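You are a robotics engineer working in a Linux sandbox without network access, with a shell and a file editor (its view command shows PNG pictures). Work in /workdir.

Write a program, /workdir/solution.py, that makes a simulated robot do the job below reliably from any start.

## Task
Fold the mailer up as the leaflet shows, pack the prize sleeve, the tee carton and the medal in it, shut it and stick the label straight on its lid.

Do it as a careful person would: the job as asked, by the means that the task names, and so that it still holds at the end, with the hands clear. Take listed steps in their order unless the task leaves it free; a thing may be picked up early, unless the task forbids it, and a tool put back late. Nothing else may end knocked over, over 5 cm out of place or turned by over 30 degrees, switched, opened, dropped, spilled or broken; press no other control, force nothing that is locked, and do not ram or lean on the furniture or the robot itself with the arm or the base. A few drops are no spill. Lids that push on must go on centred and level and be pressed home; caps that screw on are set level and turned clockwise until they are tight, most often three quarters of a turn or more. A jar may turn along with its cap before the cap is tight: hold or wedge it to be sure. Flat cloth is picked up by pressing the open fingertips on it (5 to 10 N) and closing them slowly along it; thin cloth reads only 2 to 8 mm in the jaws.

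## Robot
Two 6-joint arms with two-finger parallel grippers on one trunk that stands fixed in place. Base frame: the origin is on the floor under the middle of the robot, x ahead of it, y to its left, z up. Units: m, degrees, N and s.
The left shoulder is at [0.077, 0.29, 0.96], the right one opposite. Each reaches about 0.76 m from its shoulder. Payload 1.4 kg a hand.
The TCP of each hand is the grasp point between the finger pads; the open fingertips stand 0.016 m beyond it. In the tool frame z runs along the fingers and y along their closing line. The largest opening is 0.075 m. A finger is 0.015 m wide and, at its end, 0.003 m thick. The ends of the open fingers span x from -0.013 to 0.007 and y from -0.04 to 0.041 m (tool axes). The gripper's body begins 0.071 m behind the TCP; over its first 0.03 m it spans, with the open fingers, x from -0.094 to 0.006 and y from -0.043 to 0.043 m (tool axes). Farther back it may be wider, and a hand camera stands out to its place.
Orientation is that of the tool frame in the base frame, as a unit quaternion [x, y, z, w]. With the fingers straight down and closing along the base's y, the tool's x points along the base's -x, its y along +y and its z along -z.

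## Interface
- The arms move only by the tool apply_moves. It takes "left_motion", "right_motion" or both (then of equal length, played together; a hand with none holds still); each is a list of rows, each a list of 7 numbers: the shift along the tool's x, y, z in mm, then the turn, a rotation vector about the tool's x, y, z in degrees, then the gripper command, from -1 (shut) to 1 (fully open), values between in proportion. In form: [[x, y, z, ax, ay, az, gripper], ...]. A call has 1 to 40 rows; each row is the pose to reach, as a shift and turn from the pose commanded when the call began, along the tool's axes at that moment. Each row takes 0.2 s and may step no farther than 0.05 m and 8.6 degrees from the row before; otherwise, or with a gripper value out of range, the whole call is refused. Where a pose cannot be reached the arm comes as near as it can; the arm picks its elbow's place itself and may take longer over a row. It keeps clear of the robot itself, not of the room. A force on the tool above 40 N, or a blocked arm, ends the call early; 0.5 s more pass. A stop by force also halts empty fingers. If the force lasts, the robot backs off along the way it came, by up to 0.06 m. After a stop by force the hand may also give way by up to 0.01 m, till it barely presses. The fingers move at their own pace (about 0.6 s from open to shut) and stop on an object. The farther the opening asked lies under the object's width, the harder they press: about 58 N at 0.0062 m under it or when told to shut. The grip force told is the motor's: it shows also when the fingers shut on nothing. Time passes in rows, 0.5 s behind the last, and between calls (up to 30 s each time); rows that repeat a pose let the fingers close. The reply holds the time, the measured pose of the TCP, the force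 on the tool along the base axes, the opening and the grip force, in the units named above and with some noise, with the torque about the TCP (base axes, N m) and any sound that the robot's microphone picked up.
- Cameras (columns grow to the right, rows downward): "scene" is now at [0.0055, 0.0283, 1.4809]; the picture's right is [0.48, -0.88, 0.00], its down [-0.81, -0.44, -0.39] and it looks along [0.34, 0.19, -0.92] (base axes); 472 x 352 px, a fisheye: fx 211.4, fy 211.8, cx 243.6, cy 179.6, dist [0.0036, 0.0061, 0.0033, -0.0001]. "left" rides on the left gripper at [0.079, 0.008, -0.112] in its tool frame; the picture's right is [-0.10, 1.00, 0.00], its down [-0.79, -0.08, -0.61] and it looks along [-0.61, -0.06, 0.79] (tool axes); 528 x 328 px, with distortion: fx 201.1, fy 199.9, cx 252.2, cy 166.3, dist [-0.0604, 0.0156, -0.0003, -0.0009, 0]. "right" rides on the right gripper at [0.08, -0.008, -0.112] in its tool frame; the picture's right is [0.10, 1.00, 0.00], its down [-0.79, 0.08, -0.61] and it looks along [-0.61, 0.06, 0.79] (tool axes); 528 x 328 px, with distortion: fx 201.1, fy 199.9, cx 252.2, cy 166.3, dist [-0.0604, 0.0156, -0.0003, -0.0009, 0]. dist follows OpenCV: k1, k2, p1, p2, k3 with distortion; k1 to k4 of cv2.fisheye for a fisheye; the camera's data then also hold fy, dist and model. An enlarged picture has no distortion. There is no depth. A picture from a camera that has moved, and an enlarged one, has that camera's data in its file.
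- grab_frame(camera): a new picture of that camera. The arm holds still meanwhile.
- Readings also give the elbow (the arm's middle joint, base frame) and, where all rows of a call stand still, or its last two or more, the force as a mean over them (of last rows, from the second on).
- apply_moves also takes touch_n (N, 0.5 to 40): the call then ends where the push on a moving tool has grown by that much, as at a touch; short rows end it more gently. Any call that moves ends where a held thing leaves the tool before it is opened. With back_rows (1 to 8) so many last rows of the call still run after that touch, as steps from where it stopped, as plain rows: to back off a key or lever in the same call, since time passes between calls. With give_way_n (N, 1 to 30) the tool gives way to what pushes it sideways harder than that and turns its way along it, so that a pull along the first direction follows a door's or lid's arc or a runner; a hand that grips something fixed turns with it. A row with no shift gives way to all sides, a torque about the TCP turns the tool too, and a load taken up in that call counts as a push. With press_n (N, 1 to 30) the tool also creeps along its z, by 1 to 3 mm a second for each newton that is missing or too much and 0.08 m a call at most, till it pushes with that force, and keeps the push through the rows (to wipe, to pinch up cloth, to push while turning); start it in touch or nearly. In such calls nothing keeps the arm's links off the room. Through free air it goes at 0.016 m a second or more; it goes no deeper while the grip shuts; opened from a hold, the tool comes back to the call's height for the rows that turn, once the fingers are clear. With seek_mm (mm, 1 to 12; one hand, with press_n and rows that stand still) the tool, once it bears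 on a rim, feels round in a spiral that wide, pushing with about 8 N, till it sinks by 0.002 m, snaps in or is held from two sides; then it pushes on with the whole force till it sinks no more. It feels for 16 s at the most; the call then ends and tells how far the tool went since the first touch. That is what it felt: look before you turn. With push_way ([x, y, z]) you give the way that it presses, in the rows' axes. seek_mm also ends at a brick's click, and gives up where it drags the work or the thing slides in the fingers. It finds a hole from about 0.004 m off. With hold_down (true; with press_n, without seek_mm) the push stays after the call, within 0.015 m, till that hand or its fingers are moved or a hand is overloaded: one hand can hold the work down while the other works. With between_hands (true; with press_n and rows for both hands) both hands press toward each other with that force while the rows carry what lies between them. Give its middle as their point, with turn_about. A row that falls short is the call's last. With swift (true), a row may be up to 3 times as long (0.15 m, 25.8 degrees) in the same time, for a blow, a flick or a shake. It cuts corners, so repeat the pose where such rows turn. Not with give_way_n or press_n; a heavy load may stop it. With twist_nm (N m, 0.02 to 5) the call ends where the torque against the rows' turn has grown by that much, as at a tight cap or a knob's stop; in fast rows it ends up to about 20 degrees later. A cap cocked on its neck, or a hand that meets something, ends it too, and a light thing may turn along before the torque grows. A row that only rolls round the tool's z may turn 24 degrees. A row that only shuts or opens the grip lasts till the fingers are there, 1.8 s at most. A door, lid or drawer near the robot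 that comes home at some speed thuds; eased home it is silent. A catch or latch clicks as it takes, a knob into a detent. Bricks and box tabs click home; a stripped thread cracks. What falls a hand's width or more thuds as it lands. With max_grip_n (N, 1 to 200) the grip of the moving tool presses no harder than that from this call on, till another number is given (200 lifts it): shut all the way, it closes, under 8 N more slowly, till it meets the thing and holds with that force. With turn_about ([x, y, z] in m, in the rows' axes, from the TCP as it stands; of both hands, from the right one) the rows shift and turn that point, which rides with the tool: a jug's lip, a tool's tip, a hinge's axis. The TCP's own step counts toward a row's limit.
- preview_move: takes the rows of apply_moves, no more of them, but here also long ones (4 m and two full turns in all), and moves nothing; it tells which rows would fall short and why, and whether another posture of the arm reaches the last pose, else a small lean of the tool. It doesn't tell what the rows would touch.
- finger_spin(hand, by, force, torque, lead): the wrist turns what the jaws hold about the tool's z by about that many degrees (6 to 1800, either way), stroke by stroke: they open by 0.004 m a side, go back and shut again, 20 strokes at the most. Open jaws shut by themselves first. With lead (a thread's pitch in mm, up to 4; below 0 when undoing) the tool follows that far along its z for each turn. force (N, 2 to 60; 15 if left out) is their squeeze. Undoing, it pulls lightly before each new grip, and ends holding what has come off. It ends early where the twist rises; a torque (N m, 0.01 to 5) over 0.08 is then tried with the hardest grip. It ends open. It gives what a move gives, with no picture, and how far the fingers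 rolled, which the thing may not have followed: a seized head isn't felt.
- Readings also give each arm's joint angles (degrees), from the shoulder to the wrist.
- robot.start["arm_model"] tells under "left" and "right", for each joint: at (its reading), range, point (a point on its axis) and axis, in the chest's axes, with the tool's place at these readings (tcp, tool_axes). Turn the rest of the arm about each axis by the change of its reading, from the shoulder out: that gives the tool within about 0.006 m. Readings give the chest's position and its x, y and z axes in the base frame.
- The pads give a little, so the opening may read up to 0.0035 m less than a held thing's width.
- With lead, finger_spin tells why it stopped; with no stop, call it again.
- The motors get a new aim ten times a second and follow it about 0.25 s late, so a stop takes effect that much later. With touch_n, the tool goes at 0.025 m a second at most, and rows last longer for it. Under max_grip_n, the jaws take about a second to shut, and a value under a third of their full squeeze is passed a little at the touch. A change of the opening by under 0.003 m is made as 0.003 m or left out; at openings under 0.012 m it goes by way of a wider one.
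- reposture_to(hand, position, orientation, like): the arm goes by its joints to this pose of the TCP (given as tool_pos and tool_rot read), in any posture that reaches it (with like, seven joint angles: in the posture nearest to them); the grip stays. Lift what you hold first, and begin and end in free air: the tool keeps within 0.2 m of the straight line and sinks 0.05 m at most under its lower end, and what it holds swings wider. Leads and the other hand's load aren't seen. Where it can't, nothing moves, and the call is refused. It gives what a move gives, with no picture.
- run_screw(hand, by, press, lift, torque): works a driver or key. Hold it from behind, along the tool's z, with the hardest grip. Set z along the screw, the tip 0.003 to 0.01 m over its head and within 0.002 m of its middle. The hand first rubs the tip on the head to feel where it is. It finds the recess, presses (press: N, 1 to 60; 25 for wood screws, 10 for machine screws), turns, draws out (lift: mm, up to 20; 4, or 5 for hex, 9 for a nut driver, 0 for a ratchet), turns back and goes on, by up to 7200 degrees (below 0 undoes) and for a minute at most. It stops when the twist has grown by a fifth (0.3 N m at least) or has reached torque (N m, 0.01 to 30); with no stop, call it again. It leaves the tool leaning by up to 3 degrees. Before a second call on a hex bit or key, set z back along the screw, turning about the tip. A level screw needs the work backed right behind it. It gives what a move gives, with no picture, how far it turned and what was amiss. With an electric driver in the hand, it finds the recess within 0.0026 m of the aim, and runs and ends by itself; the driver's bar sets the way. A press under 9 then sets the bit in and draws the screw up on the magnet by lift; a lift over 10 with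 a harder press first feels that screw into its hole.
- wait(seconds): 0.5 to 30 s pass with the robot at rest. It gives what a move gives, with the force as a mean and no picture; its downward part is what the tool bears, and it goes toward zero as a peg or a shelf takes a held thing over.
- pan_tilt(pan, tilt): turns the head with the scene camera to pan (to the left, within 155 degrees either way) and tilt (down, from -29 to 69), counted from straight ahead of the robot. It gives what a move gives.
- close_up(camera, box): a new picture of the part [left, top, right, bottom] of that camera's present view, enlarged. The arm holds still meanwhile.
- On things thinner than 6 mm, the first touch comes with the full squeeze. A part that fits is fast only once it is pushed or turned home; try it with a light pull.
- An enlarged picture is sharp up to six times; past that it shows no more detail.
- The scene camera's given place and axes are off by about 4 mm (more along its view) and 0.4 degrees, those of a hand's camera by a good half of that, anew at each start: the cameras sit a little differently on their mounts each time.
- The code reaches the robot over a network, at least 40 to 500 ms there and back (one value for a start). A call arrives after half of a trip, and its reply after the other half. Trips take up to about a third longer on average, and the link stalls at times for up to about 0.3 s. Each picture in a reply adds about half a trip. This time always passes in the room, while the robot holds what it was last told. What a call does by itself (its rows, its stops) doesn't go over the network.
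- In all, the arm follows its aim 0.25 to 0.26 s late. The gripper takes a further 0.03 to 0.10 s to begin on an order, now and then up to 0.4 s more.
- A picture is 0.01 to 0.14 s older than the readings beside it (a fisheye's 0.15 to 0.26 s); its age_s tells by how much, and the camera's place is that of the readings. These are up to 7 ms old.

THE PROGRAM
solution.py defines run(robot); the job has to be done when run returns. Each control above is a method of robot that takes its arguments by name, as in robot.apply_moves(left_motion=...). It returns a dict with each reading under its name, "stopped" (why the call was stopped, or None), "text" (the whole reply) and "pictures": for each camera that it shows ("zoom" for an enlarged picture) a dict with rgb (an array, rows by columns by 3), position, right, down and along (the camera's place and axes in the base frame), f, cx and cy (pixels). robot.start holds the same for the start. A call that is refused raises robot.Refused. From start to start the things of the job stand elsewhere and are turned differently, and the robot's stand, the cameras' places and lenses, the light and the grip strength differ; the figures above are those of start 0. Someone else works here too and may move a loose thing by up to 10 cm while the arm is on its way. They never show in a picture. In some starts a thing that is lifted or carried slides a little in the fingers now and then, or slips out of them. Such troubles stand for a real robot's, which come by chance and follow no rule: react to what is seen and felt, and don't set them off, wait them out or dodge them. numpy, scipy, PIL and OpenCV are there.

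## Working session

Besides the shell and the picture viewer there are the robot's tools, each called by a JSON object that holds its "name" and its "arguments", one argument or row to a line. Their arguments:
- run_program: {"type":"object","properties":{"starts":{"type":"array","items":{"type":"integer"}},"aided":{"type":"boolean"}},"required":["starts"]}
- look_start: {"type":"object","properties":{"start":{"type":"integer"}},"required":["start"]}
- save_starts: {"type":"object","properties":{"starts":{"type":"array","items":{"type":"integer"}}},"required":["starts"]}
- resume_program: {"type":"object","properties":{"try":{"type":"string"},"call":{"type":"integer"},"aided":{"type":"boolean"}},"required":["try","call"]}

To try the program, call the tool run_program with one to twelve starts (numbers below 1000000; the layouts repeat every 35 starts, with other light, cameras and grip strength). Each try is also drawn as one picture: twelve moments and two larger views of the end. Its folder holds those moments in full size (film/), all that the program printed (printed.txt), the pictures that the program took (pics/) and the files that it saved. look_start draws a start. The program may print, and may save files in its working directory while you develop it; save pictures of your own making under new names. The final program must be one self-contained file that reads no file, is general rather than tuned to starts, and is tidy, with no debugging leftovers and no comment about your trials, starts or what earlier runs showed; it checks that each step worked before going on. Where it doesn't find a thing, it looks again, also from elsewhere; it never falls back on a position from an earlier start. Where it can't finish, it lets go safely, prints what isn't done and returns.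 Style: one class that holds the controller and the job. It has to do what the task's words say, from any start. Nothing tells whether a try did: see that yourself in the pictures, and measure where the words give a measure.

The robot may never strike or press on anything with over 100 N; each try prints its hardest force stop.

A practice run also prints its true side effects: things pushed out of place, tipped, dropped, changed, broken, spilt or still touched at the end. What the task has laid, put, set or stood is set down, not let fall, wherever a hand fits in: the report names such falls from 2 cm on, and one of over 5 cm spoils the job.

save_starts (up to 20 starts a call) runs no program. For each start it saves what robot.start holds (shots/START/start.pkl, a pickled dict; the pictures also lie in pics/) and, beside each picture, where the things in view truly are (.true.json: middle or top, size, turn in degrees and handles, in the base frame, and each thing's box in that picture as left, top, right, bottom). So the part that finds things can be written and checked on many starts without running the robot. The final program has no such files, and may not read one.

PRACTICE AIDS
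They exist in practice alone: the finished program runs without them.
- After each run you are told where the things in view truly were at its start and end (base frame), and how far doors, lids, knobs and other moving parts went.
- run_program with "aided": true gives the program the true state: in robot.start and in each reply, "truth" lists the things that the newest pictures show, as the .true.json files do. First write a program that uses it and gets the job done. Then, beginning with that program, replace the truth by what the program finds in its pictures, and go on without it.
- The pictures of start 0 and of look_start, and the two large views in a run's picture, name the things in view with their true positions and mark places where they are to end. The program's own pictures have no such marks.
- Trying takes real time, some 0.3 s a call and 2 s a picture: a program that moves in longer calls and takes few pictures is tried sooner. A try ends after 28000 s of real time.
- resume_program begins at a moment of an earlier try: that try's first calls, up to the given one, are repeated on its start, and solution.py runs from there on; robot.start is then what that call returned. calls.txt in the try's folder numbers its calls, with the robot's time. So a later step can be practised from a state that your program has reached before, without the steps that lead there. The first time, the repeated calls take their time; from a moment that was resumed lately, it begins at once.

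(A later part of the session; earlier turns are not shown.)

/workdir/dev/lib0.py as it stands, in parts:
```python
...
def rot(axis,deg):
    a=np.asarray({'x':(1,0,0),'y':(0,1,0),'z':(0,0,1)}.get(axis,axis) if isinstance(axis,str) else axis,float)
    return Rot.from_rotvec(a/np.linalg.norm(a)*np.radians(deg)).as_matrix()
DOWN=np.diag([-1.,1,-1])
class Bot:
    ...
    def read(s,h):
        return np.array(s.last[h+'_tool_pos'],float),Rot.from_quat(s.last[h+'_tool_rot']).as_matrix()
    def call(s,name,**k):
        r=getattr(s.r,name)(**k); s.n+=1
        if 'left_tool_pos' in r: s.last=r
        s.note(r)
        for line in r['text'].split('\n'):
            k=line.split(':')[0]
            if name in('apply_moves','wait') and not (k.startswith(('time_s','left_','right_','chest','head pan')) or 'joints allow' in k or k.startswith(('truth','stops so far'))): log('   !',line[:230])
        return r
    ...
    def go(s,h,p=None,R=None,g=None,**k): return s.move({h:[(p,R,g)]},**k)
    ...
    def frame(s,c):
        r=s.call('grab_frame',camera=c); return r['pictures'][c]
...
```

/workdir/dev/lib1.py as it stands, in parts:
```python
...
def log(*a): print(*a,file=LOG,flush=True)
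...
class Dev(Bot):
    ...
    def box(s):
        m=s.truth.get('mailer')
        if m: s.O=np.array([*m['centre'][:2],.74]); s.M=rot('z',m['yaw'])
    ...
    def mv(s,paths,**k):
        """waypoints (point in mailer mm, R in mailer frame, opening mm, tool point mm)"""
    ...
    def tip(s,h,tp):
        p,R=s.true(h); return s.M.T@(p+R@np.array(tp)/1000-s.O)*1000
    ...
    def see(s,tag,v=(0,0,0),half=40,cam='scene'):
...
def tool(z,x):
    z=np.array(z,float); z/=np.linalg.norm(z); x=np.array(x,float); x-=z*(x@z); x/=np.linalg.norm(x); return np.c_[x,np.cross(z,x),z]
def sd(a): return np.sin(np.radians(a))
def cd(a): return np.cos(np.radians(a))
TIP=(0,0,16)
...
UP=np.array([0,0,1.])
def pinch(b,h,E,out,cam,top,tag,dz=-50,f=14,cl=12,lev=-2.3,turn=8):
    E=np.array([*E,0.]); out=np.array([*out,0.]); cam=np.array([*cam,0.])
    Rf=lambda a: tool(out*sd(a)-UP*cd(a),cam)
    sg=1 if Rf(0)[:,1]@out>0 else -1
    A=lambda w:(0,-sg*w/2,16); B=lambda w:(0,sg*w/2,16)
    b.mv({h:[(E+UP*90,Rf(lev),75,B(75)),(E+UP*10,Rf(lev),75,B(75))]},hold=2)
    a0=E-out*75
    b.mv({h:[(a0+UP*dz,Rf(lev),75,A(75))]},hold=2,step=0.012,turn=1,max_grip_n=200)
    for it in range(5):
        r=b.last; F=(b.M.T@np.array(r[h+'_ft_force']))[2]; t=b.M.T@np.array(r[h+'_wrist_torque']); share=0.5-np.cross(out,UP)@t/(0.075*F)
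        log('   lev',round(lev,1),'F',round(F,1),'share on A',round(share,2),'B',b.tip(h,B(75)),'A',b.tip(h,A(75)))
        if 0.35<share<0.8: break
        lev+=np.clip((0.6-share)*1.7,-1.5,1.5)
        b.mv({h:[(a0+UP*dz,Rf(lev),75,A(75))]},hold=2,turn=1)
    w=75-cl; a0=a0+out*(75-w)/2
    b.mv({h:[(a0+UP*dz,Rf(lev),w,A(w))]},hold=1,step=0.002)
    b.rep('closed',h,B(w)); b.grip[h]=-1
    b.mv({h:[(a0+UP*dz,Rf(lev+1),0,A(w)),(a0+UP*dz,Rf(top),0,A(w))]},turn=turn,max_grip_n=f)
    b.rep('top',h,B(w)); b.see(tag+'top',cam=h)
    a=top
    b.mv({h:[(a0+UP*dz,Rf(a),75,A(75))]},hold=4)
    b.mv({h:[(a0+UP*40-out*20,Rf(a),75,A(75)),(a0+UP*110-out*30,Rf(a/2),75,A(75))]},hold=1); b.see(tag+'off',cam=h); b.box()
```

```bash
cd /workdir; python3 - <<'E'
s=open('dev/lib1.py').read()
a=s.index("def pinch(")
s=s[:a]+'''def pinch(b,h,E,out,cam,steps,name,xz=0,f=16,cl=12,dz=-36,want=0.5,lev=-2.3):
    E=np.array([*E,0.]); out=np.array([*out,0.]); cam=np.array([*cam,0.])
    Rf=lambda a: tool(out*sd(a)-UP*cd(a),cam)@rot('y',xz)
    sg=1 if Rf(0)[:,1]@out>0 else -1
    A=lambda w:(0,-sg*w/2,16); B=lambda w:(0,sg*w/2,16)
    b.mv({h:[(E+UP*70,Rf(lev),75,B(75)),(E+UP*15,Rf(lev),75,B(75))]},hold=1)
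    a0=E-out*75
    b.mv({h:[(a0+UP*dz,Rf(lev),75,A(75))]},hold=2,step=0.012,turn=1,max_grip_n=200)
    for it in range(5):
        r=b.last; F=(b.M.T@np.array(r[h+'_ft_force']))[2]; t=b.M.T@np.array(r[h+'_wrist_torque']); share=0.5-np.cross(out,UP)@t/(0.075*F)
        if abs(share-want)<0.2: break
        lev+=np.clip((want-share)*1.7,-1.5,1.5)
        b.mv({h:[(a0+UP*dz,Rf(lev),75,A(75))]},hold=2,turn=1)
    w=75-cl; a0=a0+out*(75-w)/2; z0=b.tip(h,A(75))[2]
    b.mv({h:[(a0+UP*dz,Rf(lev),w,A(w))]},hold=1,step=0.002)
    line=f'xz {xz} f {f} cl {cl} lev {lev:.1f} F {F:.0f} share {share:.2f} zA {z0:.1f}|'
    b.grip[h]=-1; b.call('apply_moves',**{h+'_motion':[[0,0,0,0,0,0,-1]]},max_grip_n=f)
    d0=b.tip(h,B(w))[2]-b.tip(h,A(w))[2]
    for a in steps:
        if a: b.mv({h:[(a0+UP*dz,Rf(lev+a),0,A(w))]},turn=2)
        c=b.frame(h); T={t['name']:t for t in b.last['truth']}; wn=b.last[h+'_width']*1000; cv2.imwrite(f'v_{b.n:03d}_p{a}.png',c['rgb'][:,:,::-1])
        line+=f" a{a} {b.tip(h,B(wn))[2]-b.tip(h,A(wn))[2]-d0:.1f}/{[T.get('mailer '+n,{}).get('now') for n in name]} w{wn:.1f} g{b.last[h+'_finger_force']:.0f} F{b.last[h+'_ft_force'][2]:.0f};"
        if wn<40: break
    log(line)
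    b.mv({h:[(a0+UP*dz,Rf(lev+a),75,A(75))]},hold=1)
    b.mv({h:[(a0+UP*30-out*25,Rf(a),75,A(75)),(a0+UP*110-out*40,Rf(a/2),75,A(75))]},hold=1); b.see('off',cam=h); b.box()
'''
open('dev/lib1.py','w').write(s)
E
cat > dev/e12.py <<'E'
def run(robot):
    b=Dev(robot)
    b.call('pan_tilt',pan=0,tilt=60)
    b.go('right',(0.25,-0.42,1.0)); b.go('left',(0.3,0.3,0.95))
    pinch(b,'left',(-87,108),(0,1),(-1,0),(0,2,5,9,14,20,30,45,60),['back wall','left back ear'],dz=-45)
    b.go('left',(0.25,0.42,1.0),DOWN); b.see('end',(0,50,0),50)
E
dev/mk e12
```

```text
(no output)
```

{"name": "run_program", "arguments": {
  "starts": [12],
  "aided": true
}}

```text
start 12: the program ran to its end; ended at 42 s after 29 calls; force stops 0; side effects: none; picture: runs/025_start12/film.png
truly, at the start (base frame, m): mailer middle [0.384, 0.056, 0.741], turned -91.0 degrees; prize sleeve middle [0.609, 0.286, 0.761], turned -170.0 degrees; mailer inside top [0.388, 0.056, 0.743], turned -91.0 degrees; tee carton middle [0.455, 0.383, 0.749], turned 111.0 degrees; medal middle [0.355, -0.209, 0.749], turned -172.0 degrees; label middle [0.602, -0.17, 0.804], turned -97.0 degrees; mailer right front ear middle [0.307, -0.044, 0.741], turned to -0.0 degrees (shut 90.0, open 0.0); mailer right outer wall middle [0.383, -0.056, 0.741], turned to -0.0 degrees (shut 90.0, open 0.0); mailer right wall top middle [0.383, -0.088, 0.741], turned to -0.0 degrees (shut 90.0, open 0.0); mailer front wall middle [0.307, 0.057, 0.741], turned to 0.0 degrees (shut 90.0, open 0.0); mailer right inner wall middle [0.382, -0.119, 0.741], turned to -0.0 degrees (shut 90.0, open 0.0); mailer right back ear middle [0.459, -0.046, 0.741], turned to 0.0 degrees (shut 90.0, open 0.0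); mailer left front ear middle [0.309, 0.158, 0.741], turned to -0.0 degrees (shut 90.0, open 0.0); mailer back wall middle [0.462, 0.055, 0.741], turned to -0.0 degrees (shut 90.0, open 0.0); mailer left outer wall middle [0.385, 0.168, 0.741], turned to -0.0 degrees (shut 90.0, open 0.0); mailer right lid wing middle [0.537, -0.038, 0.741], turned to 0.0 degrees (shut 90.0, open 0.0)
truly, at the end (base frame, m): mailer middle [0.403, 0.053, 0.742], turned -88.0 degrees; prize sleeve middle [0.609, 0.286, 0.761], turned -170.0 degrees; mailer inside top [0.407, 0.054, 0.743], turned -88.0 degrees; tee carton middle [0.455, 0.383, 0.749], turned 111.0 degrees; medal middle [0.355, -0.209, 0.749], turned -172.0 degrees; label middle [0.602, -0.17, 0.804], turned -97.0 degrees; mailer left inner wall middle [0.396, 0.228, 0.742], turned to 0.0 degrees (shut 90.0, open 0.0); mailer left wall top middle [0.397, 0.197, 0.742], turned to 0.0 degrees (shut 90.0, open 0.0); mailer left front ear middle [0.323, 0.151, 0.742], turned to 0.1 degrees (shut 90.0, open 0.0); mailer left outer wall middle [0.399, 0.165, 0.742], turned to 0.0 degrees (shut 90.0, open 0.0); mailer right inner wall middle [0.411, -0.121, 0.742], turned to 0.0 degrees (shut 90.0, open 0.0); mailer left back ear middle [0.475, 0.158, 0.743], turned to 1.3 degrees (shut 90.0, open 0.0); mailer right wall top middle [0.409, -0.09, 0.742], turned to 0.0 degrees (shut 90.0, open 0.0)
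truly, parts that move: mailer right front ear turns from 90 (shut) to 0 (open) degrees: -0 at the start, -0 to -0 on the way, -0 at the end; mailer right outer wall turns from 90 (shut) to 0 (open) degrees: -0 at the start, -0 to -0 on the way, -0 at the end; mailer right wall top turns from 90 (shut) to 0 (open) degrees: -0 at the start, -0 to -0 on the way, 0 at the end; mailer front wall turns from 90 (shut) to 0 (open) degrees: 0 at the start, 0 to 0.1 on the way, 0.1 at the end; mailer right inner wall turns from 90 (shut) to 0 (open) degrees: -0 at the start, -0 to -0 on the way, 0 at the end; mailer right back ear turns from 90 (shut) to 0 (open) degrees: 0 at the start, 0 to 0 on the way, 0 at the end; mailer left front ear turns from 90 (shut) to 0 (open) degrees: -0 at the start, -0 to 0.1 on the way, 0.1 at the end; mailer back wall turns from 90 (shut) to 0 (open) degrees: -0 at the start, -0 to 16.1 on the way, 2.2 at the end
```

```bash
cd /workdir; dev/lg 4 400
```

```text
xz 0 f 16 cl 12 lev -2.9 F 16 share 0.57 zA -3.3| a0 0.0/[0.2, 0.1] w62.5 g11 F16; a2 1.5/[1.7, -0.1] w62.5 g10 F18; a5 5.0/[5.4, -0.2] w62.4 g9 F20; a9 9.3/[10.1, 0.5] w61.5 g13 F21; a14 14.9/[16.1, 1.5] w61.2 g11 F22; a20 16.7/[1.9, 1.4] w45.1 g0 F20; a30 5.0/[2.3, 1.4] w4.3 g0 F10;
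[26] see off (([ 2.7, 19. ,  2. ]), -88.0, 0) B=2
[29] see end (([0., 0., 2.]), -88.0, 0)
```

```bash
cd /workdir; cat > dev/e15.py <<'E'
def ang(b,h,n):
    b.frame(h); T={t['name']:t for t in b.last['truth']}; return T.get('mailer '+n,{}).get('now')
def run(robot):
    b=Dev(robot); h='left'
    b.call('pan_tilt',pan=0,tilt=60)
    b.go('right',(0.25,-0.42,1.0)); b.go('left',(0.3,0.3,0.95))
    RL=tool((0.15,0.1,-1),(-0.6,-1,0))
    b.mv({'left':[((-30,30,120),RL,0,TIP),((-30,30,12),RL,0,TIP),((-30,30,-15),RL,0,TIP),((-70,60,-15),RL,0,TIP),((-66,56,-8),RL,0,TIP),((-66,56,40),RL,1,TIP)]},hold=2,step=0.01)
    b.frame('left'); b.box()
    out=np.array([0,-1.,0]); cam=(-1,0,0); dz=-30; lev=-1.6
    Rf=lambda a: tool(out*sd(a)-UP*cd(a),cam)
    sg=1 if Rf(0)[:,1]@out>0 else -1
    A=lambda w:(0,-sg*w/2,16); B=lambda w:(0,sg*w/2,16)
    for rnd,(top,w,ya) in enumerate(((18,63,-37),(28,50,-37),(28,25,-30),(28,14,-32))):
        a0=np.array([-55,ya,0.])
        b.mv({h:[(a0+UP*70,Rf(lev),75,A(75)),(a0+UP*15,Rf(lev),75,A(75))]},hold=1)
        b.mv({h:[(a0+UP*dz,Rf(lev),75,A(75))]},hold=2,step=0.012,turn=1,max_grip_n=200)
        if rnd==0:
            a0=a0+out*(75-w)/2
            b.mv({h:[(a0+UP*dz,Rf(lev),w,A(w))]},hold=1,step=0.002)
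        b.mv({h:[(a0+UP*dz,Rf(top),w,A(w))]},turn=2)
        seq=[]
        for T in (0,3,10,30):
            if T: b.call('wait',seconds=T)
            held=ang(b,h,'front wall')
            if rnd or T==30:
                b.mv({h:[(a0+UP*dz,Rf(lev if rnd else top),75,A(75))]},hold=2,turn=5); seq.append((T,held,ang(b,h,'front wall')))
                if T<30: b.mv({h:[(a0+UP*dz,Rf(top),w,A(w))]},turn=4)
            else: seq.append((T,held))
        b.mv({h:[(a0+UP*80+out*10,Rf(lev),75,A(75))]},hold=1); seq.append(ang(b,h,'front wall')); b.box()
        log(rnd,seq)
    b.call('wait',seconds=30); log(ang(b,h,'front wall'))
E
dev/mk e15
```

```text
(no output)
```

{"name": "run_program", "arguments": {
  "starts": [12],
  "aided": true
}}

```text
start 12: the program ran to its end; ended at 325 s after 92 calls; force stops 3, the hardest at 40 N; side effects: none; picture: runs/026_start12/film.png
truly, at the start (base frame, m): mailer middle [0.384, 0.056, 0.741], turned -91.0 degrees; prize sleeve middle [0.609, 0.286, 0.761], turned -170.0 degrees; mailer inside top [0.388, 0.056, 0.743], turned -91.0 degrees; tee carton middle [0.455, 0.383, 0.749], turned 111.0 degrees; medal middle [0.355, -0.209, 0.749], turned -172.0 degrees; label middle [0.602, -0.17, 0.804], turned -97.0 degrees; mailer right front ear middle [0.307, -0.044, 0.741], turned to -0.0 degrees (shut 90.0, open 0.0); mailer right outer wall middle [0.383, -0.056, 0.741], turned to -0.0 degrees (shut 90.0, open 0.0); mailer right wall top middle [0.383, -0.088, 0.741], turned to -0.0 degrees (shut 90.0, open 0.0); mailer front wall middle [0.307, 0.057, 0.741], turned to 0.0 degrees (shut 90.0, open 0.0); mailer right inner wall middle [0.382, -0.119, 0.741], turned to -0.0 degrees (shut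 90.0, open 0.0); mailer right back ear middle [0.459, -0.046, 0.741], turned to 0.0 degrees (shut 90.0, open 0.0); mailer left front ear middle [0.309, 0.158, 0.741], turned to -0.0 degrees (shut 90.0, open 0.0); mailer back wall middle [0.462, 0.055, 0.741], turned to -0.0 degrees (shut 90.0, open 0.0); mailer left outer wall middle [0.385, 0.168, 0.741], turned to -0.0 degrees (shut 90.0, open 0.0); mailer right lid wing middle [0.537, -0.038, 0.741], turned to 0.0 degrees (shut 90.0, open 0.0)
truly, at the end (base frame, m): mailer middle [0.44, 0.071, 0.742], turned -97.0 degrees; prize sleeve middle [0.609, 0.286, 0.761], turned -170.0 degrees; mailer inside top [0.444, 0.07, 0.743], turned -97.0 degrees; tee carton middle [0.455, 0.383, 0.749], turned 111.0 degrees; medal middle [0.355, -0.209, 0.749], turned -172.0 degrees; label middle [0.602, -0.17, 0.804], turned -97.0 degrees; mailer left front ear middle [0.38, 0.18, 0.753], turned to 1.3 degrees (shut 90.0, open 0.0); mailer front wall middle [0.366, 0.08, 0.753], turned to 23.9 degrees (shut 90.0, open 0.0); mailer left outer wall middle [0.454, 0.182, 0.742], turned to 0.3 degrees (shut 90.0, open 0.0); mailer left wall top middle [0.458, 0.213, 0.742], turned to -0.1 degrees (shut 90.0, open 0.0); mailer right front ear middle [0.355, -0.021, 0.753], turned to 0.3 degrees (shut 90.0, open 0.0); mailer left inner wall middle [0.462, 0.244, 0.742], turned to -0.1 degrees (shut 90.0, open 0.0); mailer left back ear middle [0.528, 0.162, 0.742], turned to 0.1 degrees (shut 90.0, open 0.0); mailer back wall middle [0.517, 0.061, 0.741], turned to 0.0 degrees (shut 90.0, open 0.0); mailer right outer wall middle [0.426, -0.04, 0.742], turned to 0.4 degrees (shut 90.0, open 0.0); mailer right wall top middle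 [0.422, -0.072, 0.742], turned to -0.0 degrees (shut 90.0, open 0.0)
truly, parts that move: mailer right front ear turns from 90 (shut) to 0 (open) degrees: -0 at the start, -0 to 0.3 on the way, 0.3 at the end; mailer right outer wall turns from 90 (shut) to 0 (open) degrees: -0 at the start, -0 to 3.1 on the way, 0.4 at the end; mailer right wall top turns from 90 (shut) to 0 (open) degrees: -0 at the start, -0 to -0 on the way, -0 at the end; mailer front wall turns from 90 (shut) to 0 (open) degrees: 0 at the start, 0 to 68.8 on the way, 23.9 at the end; mailer right inner wall turns from 90 (shut) to 0 (open) degrees: -0 at the start, -0 to -0 on the way, -0 at the end; mailer right back ear turns from 90 (shut) to 0 (open) degrees: 0 at the start, 0 to 0.1 on the way, 0.1 at the end; mailer left front ear turns from 90 (shut) to 0 (open) degrees: -0 at the start, -0 to 1.3 on the way, 1.3 at the end; mailer back wall turns from 90 (shut) to 0 (open) degrees: -0 at the start, -1 to -0 on the way, 0 at the end
```

```bash
cd /workdir; dev/lg
```

```text
   ! stopped in row 4 (left hand): the force on the tool passed its limit at 40 N (the readings are from after the stop); the commanded pose is now the measured one
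0 [(0, 21.7), (3, 22.2), (10, 22.2), (30, 22.0, 8.0), 8.0]
   ! stopped in row 4 (left hand): the force on the tool passed its limit at 40 N (the readings are from after the stop); the commanded pose is now the measured one
1 [(0, 8.0, 8.0), (3, 8.0, 8.0), (10, 8.0, 8.0), (30, 8.0, 8.0), 8.0]
2 [(0, 51.7, 12.7), (3, 12.4, 12.4), (10, 12.2, 12.1), (30, 11.9, 11.9), 16.9]
   ! stopped in row 4 (left hand): the force on the tool passed its limit at 40 N (the readings are from after the stop); the commanded pose is now the measured one
3 [(0, 68.8, 18.3), (3, 17.9, 17.9), (10, 17.7, 17.7), (30, 17.5, 17.4), 23.9]
23.9
```

```bash
cd /workdir; ls; ls dev; ls runs; cat dev/lib0.py; cat dev/lib1.py; cat dev/mk dev/lg
```

```text
dev
ov0.png
ov12.png
ov24.png
pics
runs
shots
solution.py
start0
survey.py
t.png
t2.png
cal12.py
cam.py
e1.py
e10.py
e11.py
e12.py
e13.py
e14.py
e15.py
e2.py
e3.py
e4.py
e5.py
e6.py
e7.py
e8.py
e9.py
fitarm.py
fitarm2.py
fitarm3.py
fitarm4.py
kin.py
kin2.py
lay.py
lg
lib0.py
lib1.py
mk
mkcal.py
mont.py
o1.py
pnp.py
pnp12.pkl
pnp14.pkl
pnp18.pkl
q1.py
t_kin.py
002_start1
004_start1
005_start12
006_start12
007_start12
007_start14
007_start18
008_start12
009_start12
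010_start12
011_start12
012_start12
013_start12
014_start12
015_start12
016_start12
017_start12
018_start12
019_start12
020_start12
021_start12
022_start12
023_start12
024_start12
025_start12
026_start12
import numpy as np, pickle, cv2
from scipy.spatial.transform import Rotation as Rot

def rot(axis,deg):
    a=np.asarray({'x':(1,0,0),'y':(0,1,0),'z':(0,0,1)}.get(axis,axis) if isinstance(axis,str) else axis,float)
    return Rot.from_rotvec(a/np.linalg.norm(a)*np.radians(deg)).as_matrix()
DOWN=np.diag([-1.,1,-1])

class Bot:
    def __init__(s,robot):
        s.r=robot; s.last=robot.start; s.n=0
        s.cmd={h:s.read(h) for h in('left','right')}
        s.grip={h:float(np.clip(s.last[h+'_width']/0.075*2-1,-1,1)) for h in('left','right')}
        s.truth={}; s.note(robot.start)
    def note(s,r):
        for t in r.get('truth',[]) or []: s.truth[t['name']]=t
    def read(s,h):
        return np.array(s.last[h+'_tool_pos'],float),Rot.from_quat(s.last[h+'_tool_rot']).as_matrix()
    def call(s,name,**k):
        r=getattr(s.r,name)(**k); s.n+=1
        if 'left_tool_pos' in r: s.last=r
        s.note(r)
        for line in r['text'].split('\n'):
            k=line.split(':')[0]
            if name in('apply_moves','wait') and not (k.startswith(('time_s','left_','right_','chest','head pan')) or 'joints allow' in k or k.startswith(('truth','stops so far'))): log('   !',line[:230])
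        return r
    def move(s,paths,step=0.03,turn=7.0,hold=0,**k):
        """paths: hand -> list of (p,R,grip) waypoints, equal counts"""
        hands=list(paths); cur={h:(*s.cmd[h],s.grip[h]) for h in hands}; rows={h:[] for h in hands}
        for i in range(len(paths[hands[0]])):
            n=1; tg={}
            for h in hands:
                p,R,g=paths[h][i]; p0,R0,g0=cur[h]
                p=p0 if p is None else np.asarray(p,float); R=R0 if R is None else R; g=g0 if g is None else g
                tg[h]=(p,R,g)
                n=max(n,int(np.ceil(np.linalg.norm(p-p0)/step-1e-6)),int(np.ceil(np.degrees(Rot.from_matrix(R0.T@R).magnitude())/turn-1e-6)))
            for h in hands:
                p,R,g=tg[h]; p0,R0,g0=cur[h]; rv=Rot.from_matrix(R0.T@R).as_rotvec()
                for j in range(1,n+1):
                    rows[h].append((p0+(p-p0)*j/n,R0@Rot.from_rotvec(rv*j/n).as_matrix(),g0+(g-g0)*j/n))
                cur[h]=tg[h]
        for h in hands: rows[h]+= [rows[h][-1]]*hold
        N=len(rows[hands[0]])
        for a in range(0,N,40):
            args={}
            for h in hands:
                p0,R0=s.cmd[h]
                args[h+'_motion']=[[*map(float,R0.T@(p-p0)*1000),*map(float,np.degrees(Rot.from_matrix(R0.T@R).as_rotvec())),float(g)] for p,R,g in rows[h][a:a+40]]
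            r=s.call('apply_moves',**args,**k)
            for h in hands:
                p,R,g=rows[h][min(a+40,N)-1]; s.cmd[h]=(p,R); s.grip[h]=g
            if r['stopped'] or 'out of reach' in r['text'] or 'short by' in r['text']:
                pass
                for h in hands: s.cmd[h]=s.read(h)
                break
        return r
    def go(s,h,p=None,R=None,g=None,**k): return s.move({h:[(p,R,g)]},**k)
    def pix(s,cam,P):
        d=np.asarray(P)-cam['position']; v=np.array([d@cam['right'],d@cam['down'],d@cam['along']])
        if cam.get('model')=='fisheye':
            r=np.hypot(v[0],v[1]); th=np.arctan2(r,v[2]); k=cam['dist']; t=th*(1+k[0]*th**2+k[1]*th**4+k[2]*th**6+k[3]*th**8)
            return np.array([cam['cx']+cam['f']*t*v[0]/r,cam['cy']+cam['fy']*t*v[1]/r])
        x,y=v[0]/v[2],v[1]/v[2]
        if 'dist' in cam:
            k=cam['dist']; r2=x*x+y*y; f=1+k[0]*r2+k[1]*r2*r2; x,y=x*f,y*f
        return np.array([cam['cx']+cam['f']*x,cam['cy']+cam.get('fy',cam['f'])*y])
    def frame(s,c):
        r=s.call('grab_frame',camera=c); return r['pictures'][c]
    def zoom(s,c,cam,P,half):
        u=s.pix(cam,P)
        H,W=cam['rgb'].shape[:2]
        u=np.clip(u,half,[W-half,H-half])
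        r=s.call('close_up',camera=c,box=[int(u[0]-half),int(u[1]-half),int(u[0]+half),int(u[1]+half)])
        return r['pictures']['zoom']
np.set_printoptions(precision=1,suppress=True,linewidth=200)
LOG=open('log.txt','w')
def log(*a): print(*a,file=LOG,flush=True)
SHORT={'front wall':'F','back wall':'B','lid':'L','tuck flap':'T'}
for sd in('left','right'):
    for k,v in {'outer wall':'o','wall top':'t','inner wall':'i','front ear':'fe','back ear':'be','lid wing':'w'}.items(): SHORT[sd+' '+k]=sd[0].upper()+v
class Dev(Bot):
    def __init__(s,robot):
        super().__init__(robot); s.cam=None
        s.O=np.array([.384,.056,.74]); s.M=rot('z',-91); s.box()
    def box(s):
        m=s.truth.get('mailer')
        if m: s.O=np.array([*m['centre'][:2],.74]); s.M=rot('z',m['yaw'])
    def err(s,h,q): return basis(h,q,['off','sag','base'])[0]@np.array(WCAL[h])
    def toread(s,h,p,R):
        p2,R2=p,R
        for _ in range(2):
            q=ik(h,p2,R2)
            if q is None: raise Exception(f'no ik {h} {p}')
            e=s.err(h,q); p2=p-e[:3]; R2=Rot.from_rotvec(-e[3:]).as_matrix()@R
        if margin(h,p2,R2)<1: log('LIMIT',h,ik(h,p2,R2))
        return p2,R2
    def true(s,h):
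        p,R=s.read(h); e=s.err(h,joints(s.last,h)); return p+e[:3],Rot.from_rotvec(e[3:]).as_matrix()@R
    def W(s,v): return s.O+s.M@np.array(v,float)/1000
    def mv(s,paths,**k):
        """waypoints (point in mailer mm, R in mailer frame, opening mm, tool point mm)"""
        P={}
        for h,l in paths.items():
            P[h]=[]
            for v,R,w,tp in l:
                R=s.M@R; p=s.W(v)-R@np.array(tp)/1000
                P[h].append((*s.toread(h,p,R),None if w is None else w/37.5-1))
        r=s.move(P,**k)
        return r
    def tip(s,h,tp):
        p,R=s.true(h); return s.M.T@(p+R@np.array(tp)/1000-s.O)*1000
    def rep(s,tag,h,tp):
        r=s.last; log(f'[{s.n}] {tag}',h,'tip',s.tip(h,tp),'F',s.M.T@np.array(r.get(h+'_mean force',r[h+'_ft_force'])),'w',round(r[h+'_width']*1000,1),'lag',s.M.T@(s.read(h)[0]-s.cmd[h][0])*1000)
    def see(s,tag,v=(0,0,0),half=40,cam='scene'):
        if cam=='scene':
            if s.cam is None: s.cam=s.frame('scene')
            c=s.zoom('scene',s.cam,s.W(v),half)
        else: c=s.frame(cam)
        T={t['name']:t for t in s.last.get('truth',[])}
        cv2.imwrite(f'v_{s.n:03d}_{tag}.png',c['rgb'][:,:,::-1])
        m=T.get('mailer'); 
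        log(f'[{s.n}] see {tag}',None if m is None else (s.M.T@(np.array(m['centre'])-s.O)*1000,m['yaw'],m['tilt']),' '.join(f"{SHORT[n[7:]]}={t['now']:.0f}" for n,t in T.items() if n[7:] in SHORT))
def tool(z,x):
    z=np.array(z,float); z/=np.linalg.norm(z); x=np.array(x,float); x-=z*(x@z); x/=np.linalg.norm(x); return np.c_[x,np.cross(z,x),z]
def sd(a): return np.sin(np.radians(a))
def cd(a): return np.cos(np.radians(a))
TIP=(0,0,16)
def holddown(b,h,v,R,f=20):
    b.mv({h:[((v[0],v[1],120),R,0,TIP),((v[0],v[1],12),R,0,TIP)]},hold=2)
    b.mv({h:[((v[0],v[1],0),R,0,TIP)]},hold=1,step=0.005)
    r=b.call('apply_moves',**{h+'_motion':[[0,0,0,0,0,0,-1]]*8},press_n=f,push_way=list(map(float,b.cmd[h][1].T@[0,0,-1])),hold_down=True); b.rep('press',h,TIP)
UP=np.array([0,0,1.])
def pinch(b,h,E,out,cam,steps,name,xz=0,f=16,cl=12,dz=-36,want=0.5,lev=-2.3):
    E=np.array([*E,0.]); out=np.array([*out,0.]); cam=np.array([*cam,0.])
    Rf=lambda a: tool(out*sd(a)-UP*cd(a),cam)@rot('y',xz)
    sg=1 if Rf(0)[:,1]@out>0 else -1
    A=lambda w:(0,-sg*w/2,16); B=lambda w:(0,sg*w/2,16)
    b.mv({h:[(E+UP*70,Rf(lev),75,B(75)),(E+UP*15,Rf(lev),75,B(75))]},hold=1)
    a0=E-out*75
    b.mv({h:[(a0+UP*dz,Rf(lev),75,A(75))]},hold=2,step=0.012,turn=1,max_grip_n=200)
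    for it in range(5):
        r=b.last; F=(b.M.T@np.array(r[h+'_ft_force']))[2]; t=b.M.T@np.array(r[h+'_wrist_torque']); share=0.5-np.cross(out,UP)@t/(0.075*F)
        if abs(share-want)<0.2: break
        lev+=np.clip((want-share)*1.7,-1.5,1.5)
        b.mv({h:[(a0+UP*dz,Rf(lev),75,A(75))]},hold=2,turn=1)
    w=75-cl; a0=a0+out*(75-w)/2; z0=b.tip(h,A(75))[2]
    b.mv({h:[(a0+UP*dz,Rf(lev),w,A(w))]},hold=1,step=0.002)
    line=f'xz {xz} f {f} cl {cl} lev {lev:.1f} F {F:.0f} share {share:.2f} zA {z0:.1f}|'
    b.grip[h]=-1; b.call('apply_moves',**{h+'_motion':[[0,0,0,0,0,0,-1]]},max_grip_n=f)
    d0=b.tip(h,B(w))[2]-b.tip(h,A(w))[2]
    for a in steps:
        if a: b.mv({h:[(a0+UP*dz,Rf(lev+a),0,A(w))]},turn=2)
        c=b.frame(h); T={t['name']:t for t in b.last['truth']}; wn=b.last[h+'_width']*1000; cv2.imwrite(f'v_{b.n:03d}_p{a}.png',c['rgb'][:,:,::-1])
        line+=f" a{a} {b.tip(h,B(wn))[2]-b.tip(h,A(wn))[2]-d0:.1f}/{[T.get('mailer '+n,{}).get('now') for n in name]} w{wn:.1f} g{b.last[h+'_finger_force']:.0f} F{b.last[h+'_ft_force'][2]:.0f};"
        if wn<40: break
    log(line)
    b.mv({h:[(a0+UP*dz,Rf(lev+a),75,A(75))]},hold=1)
    b.mv({h:[(a0+UP*30-out*25,Rf(a),75,A(75)),(a0+UP*110-out*40,Rf(a/2),75,A(75))]},hold=1); b.see('off',cam=h); b.box()
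#!/bin/bash
cd /workdir; cat dev/lib0.py dev/kin2.py dev/cal12.py dev/lib1.py dev/$1.py > solution.py
#!/bin/bash
# usage: lg cols width [glob]  : log and montage of the newest run
d=$(ls -d /workdir/runs/* | tail -1); cd $d; sed 's/ [A-Za-z]*=-\?[01]\b//g; s/array//' log.txt
[ -n "$1" ] && python3 /workdir/dev/mont.py /workdir/t.png $1 $2 ${3:-v_*.png}
```

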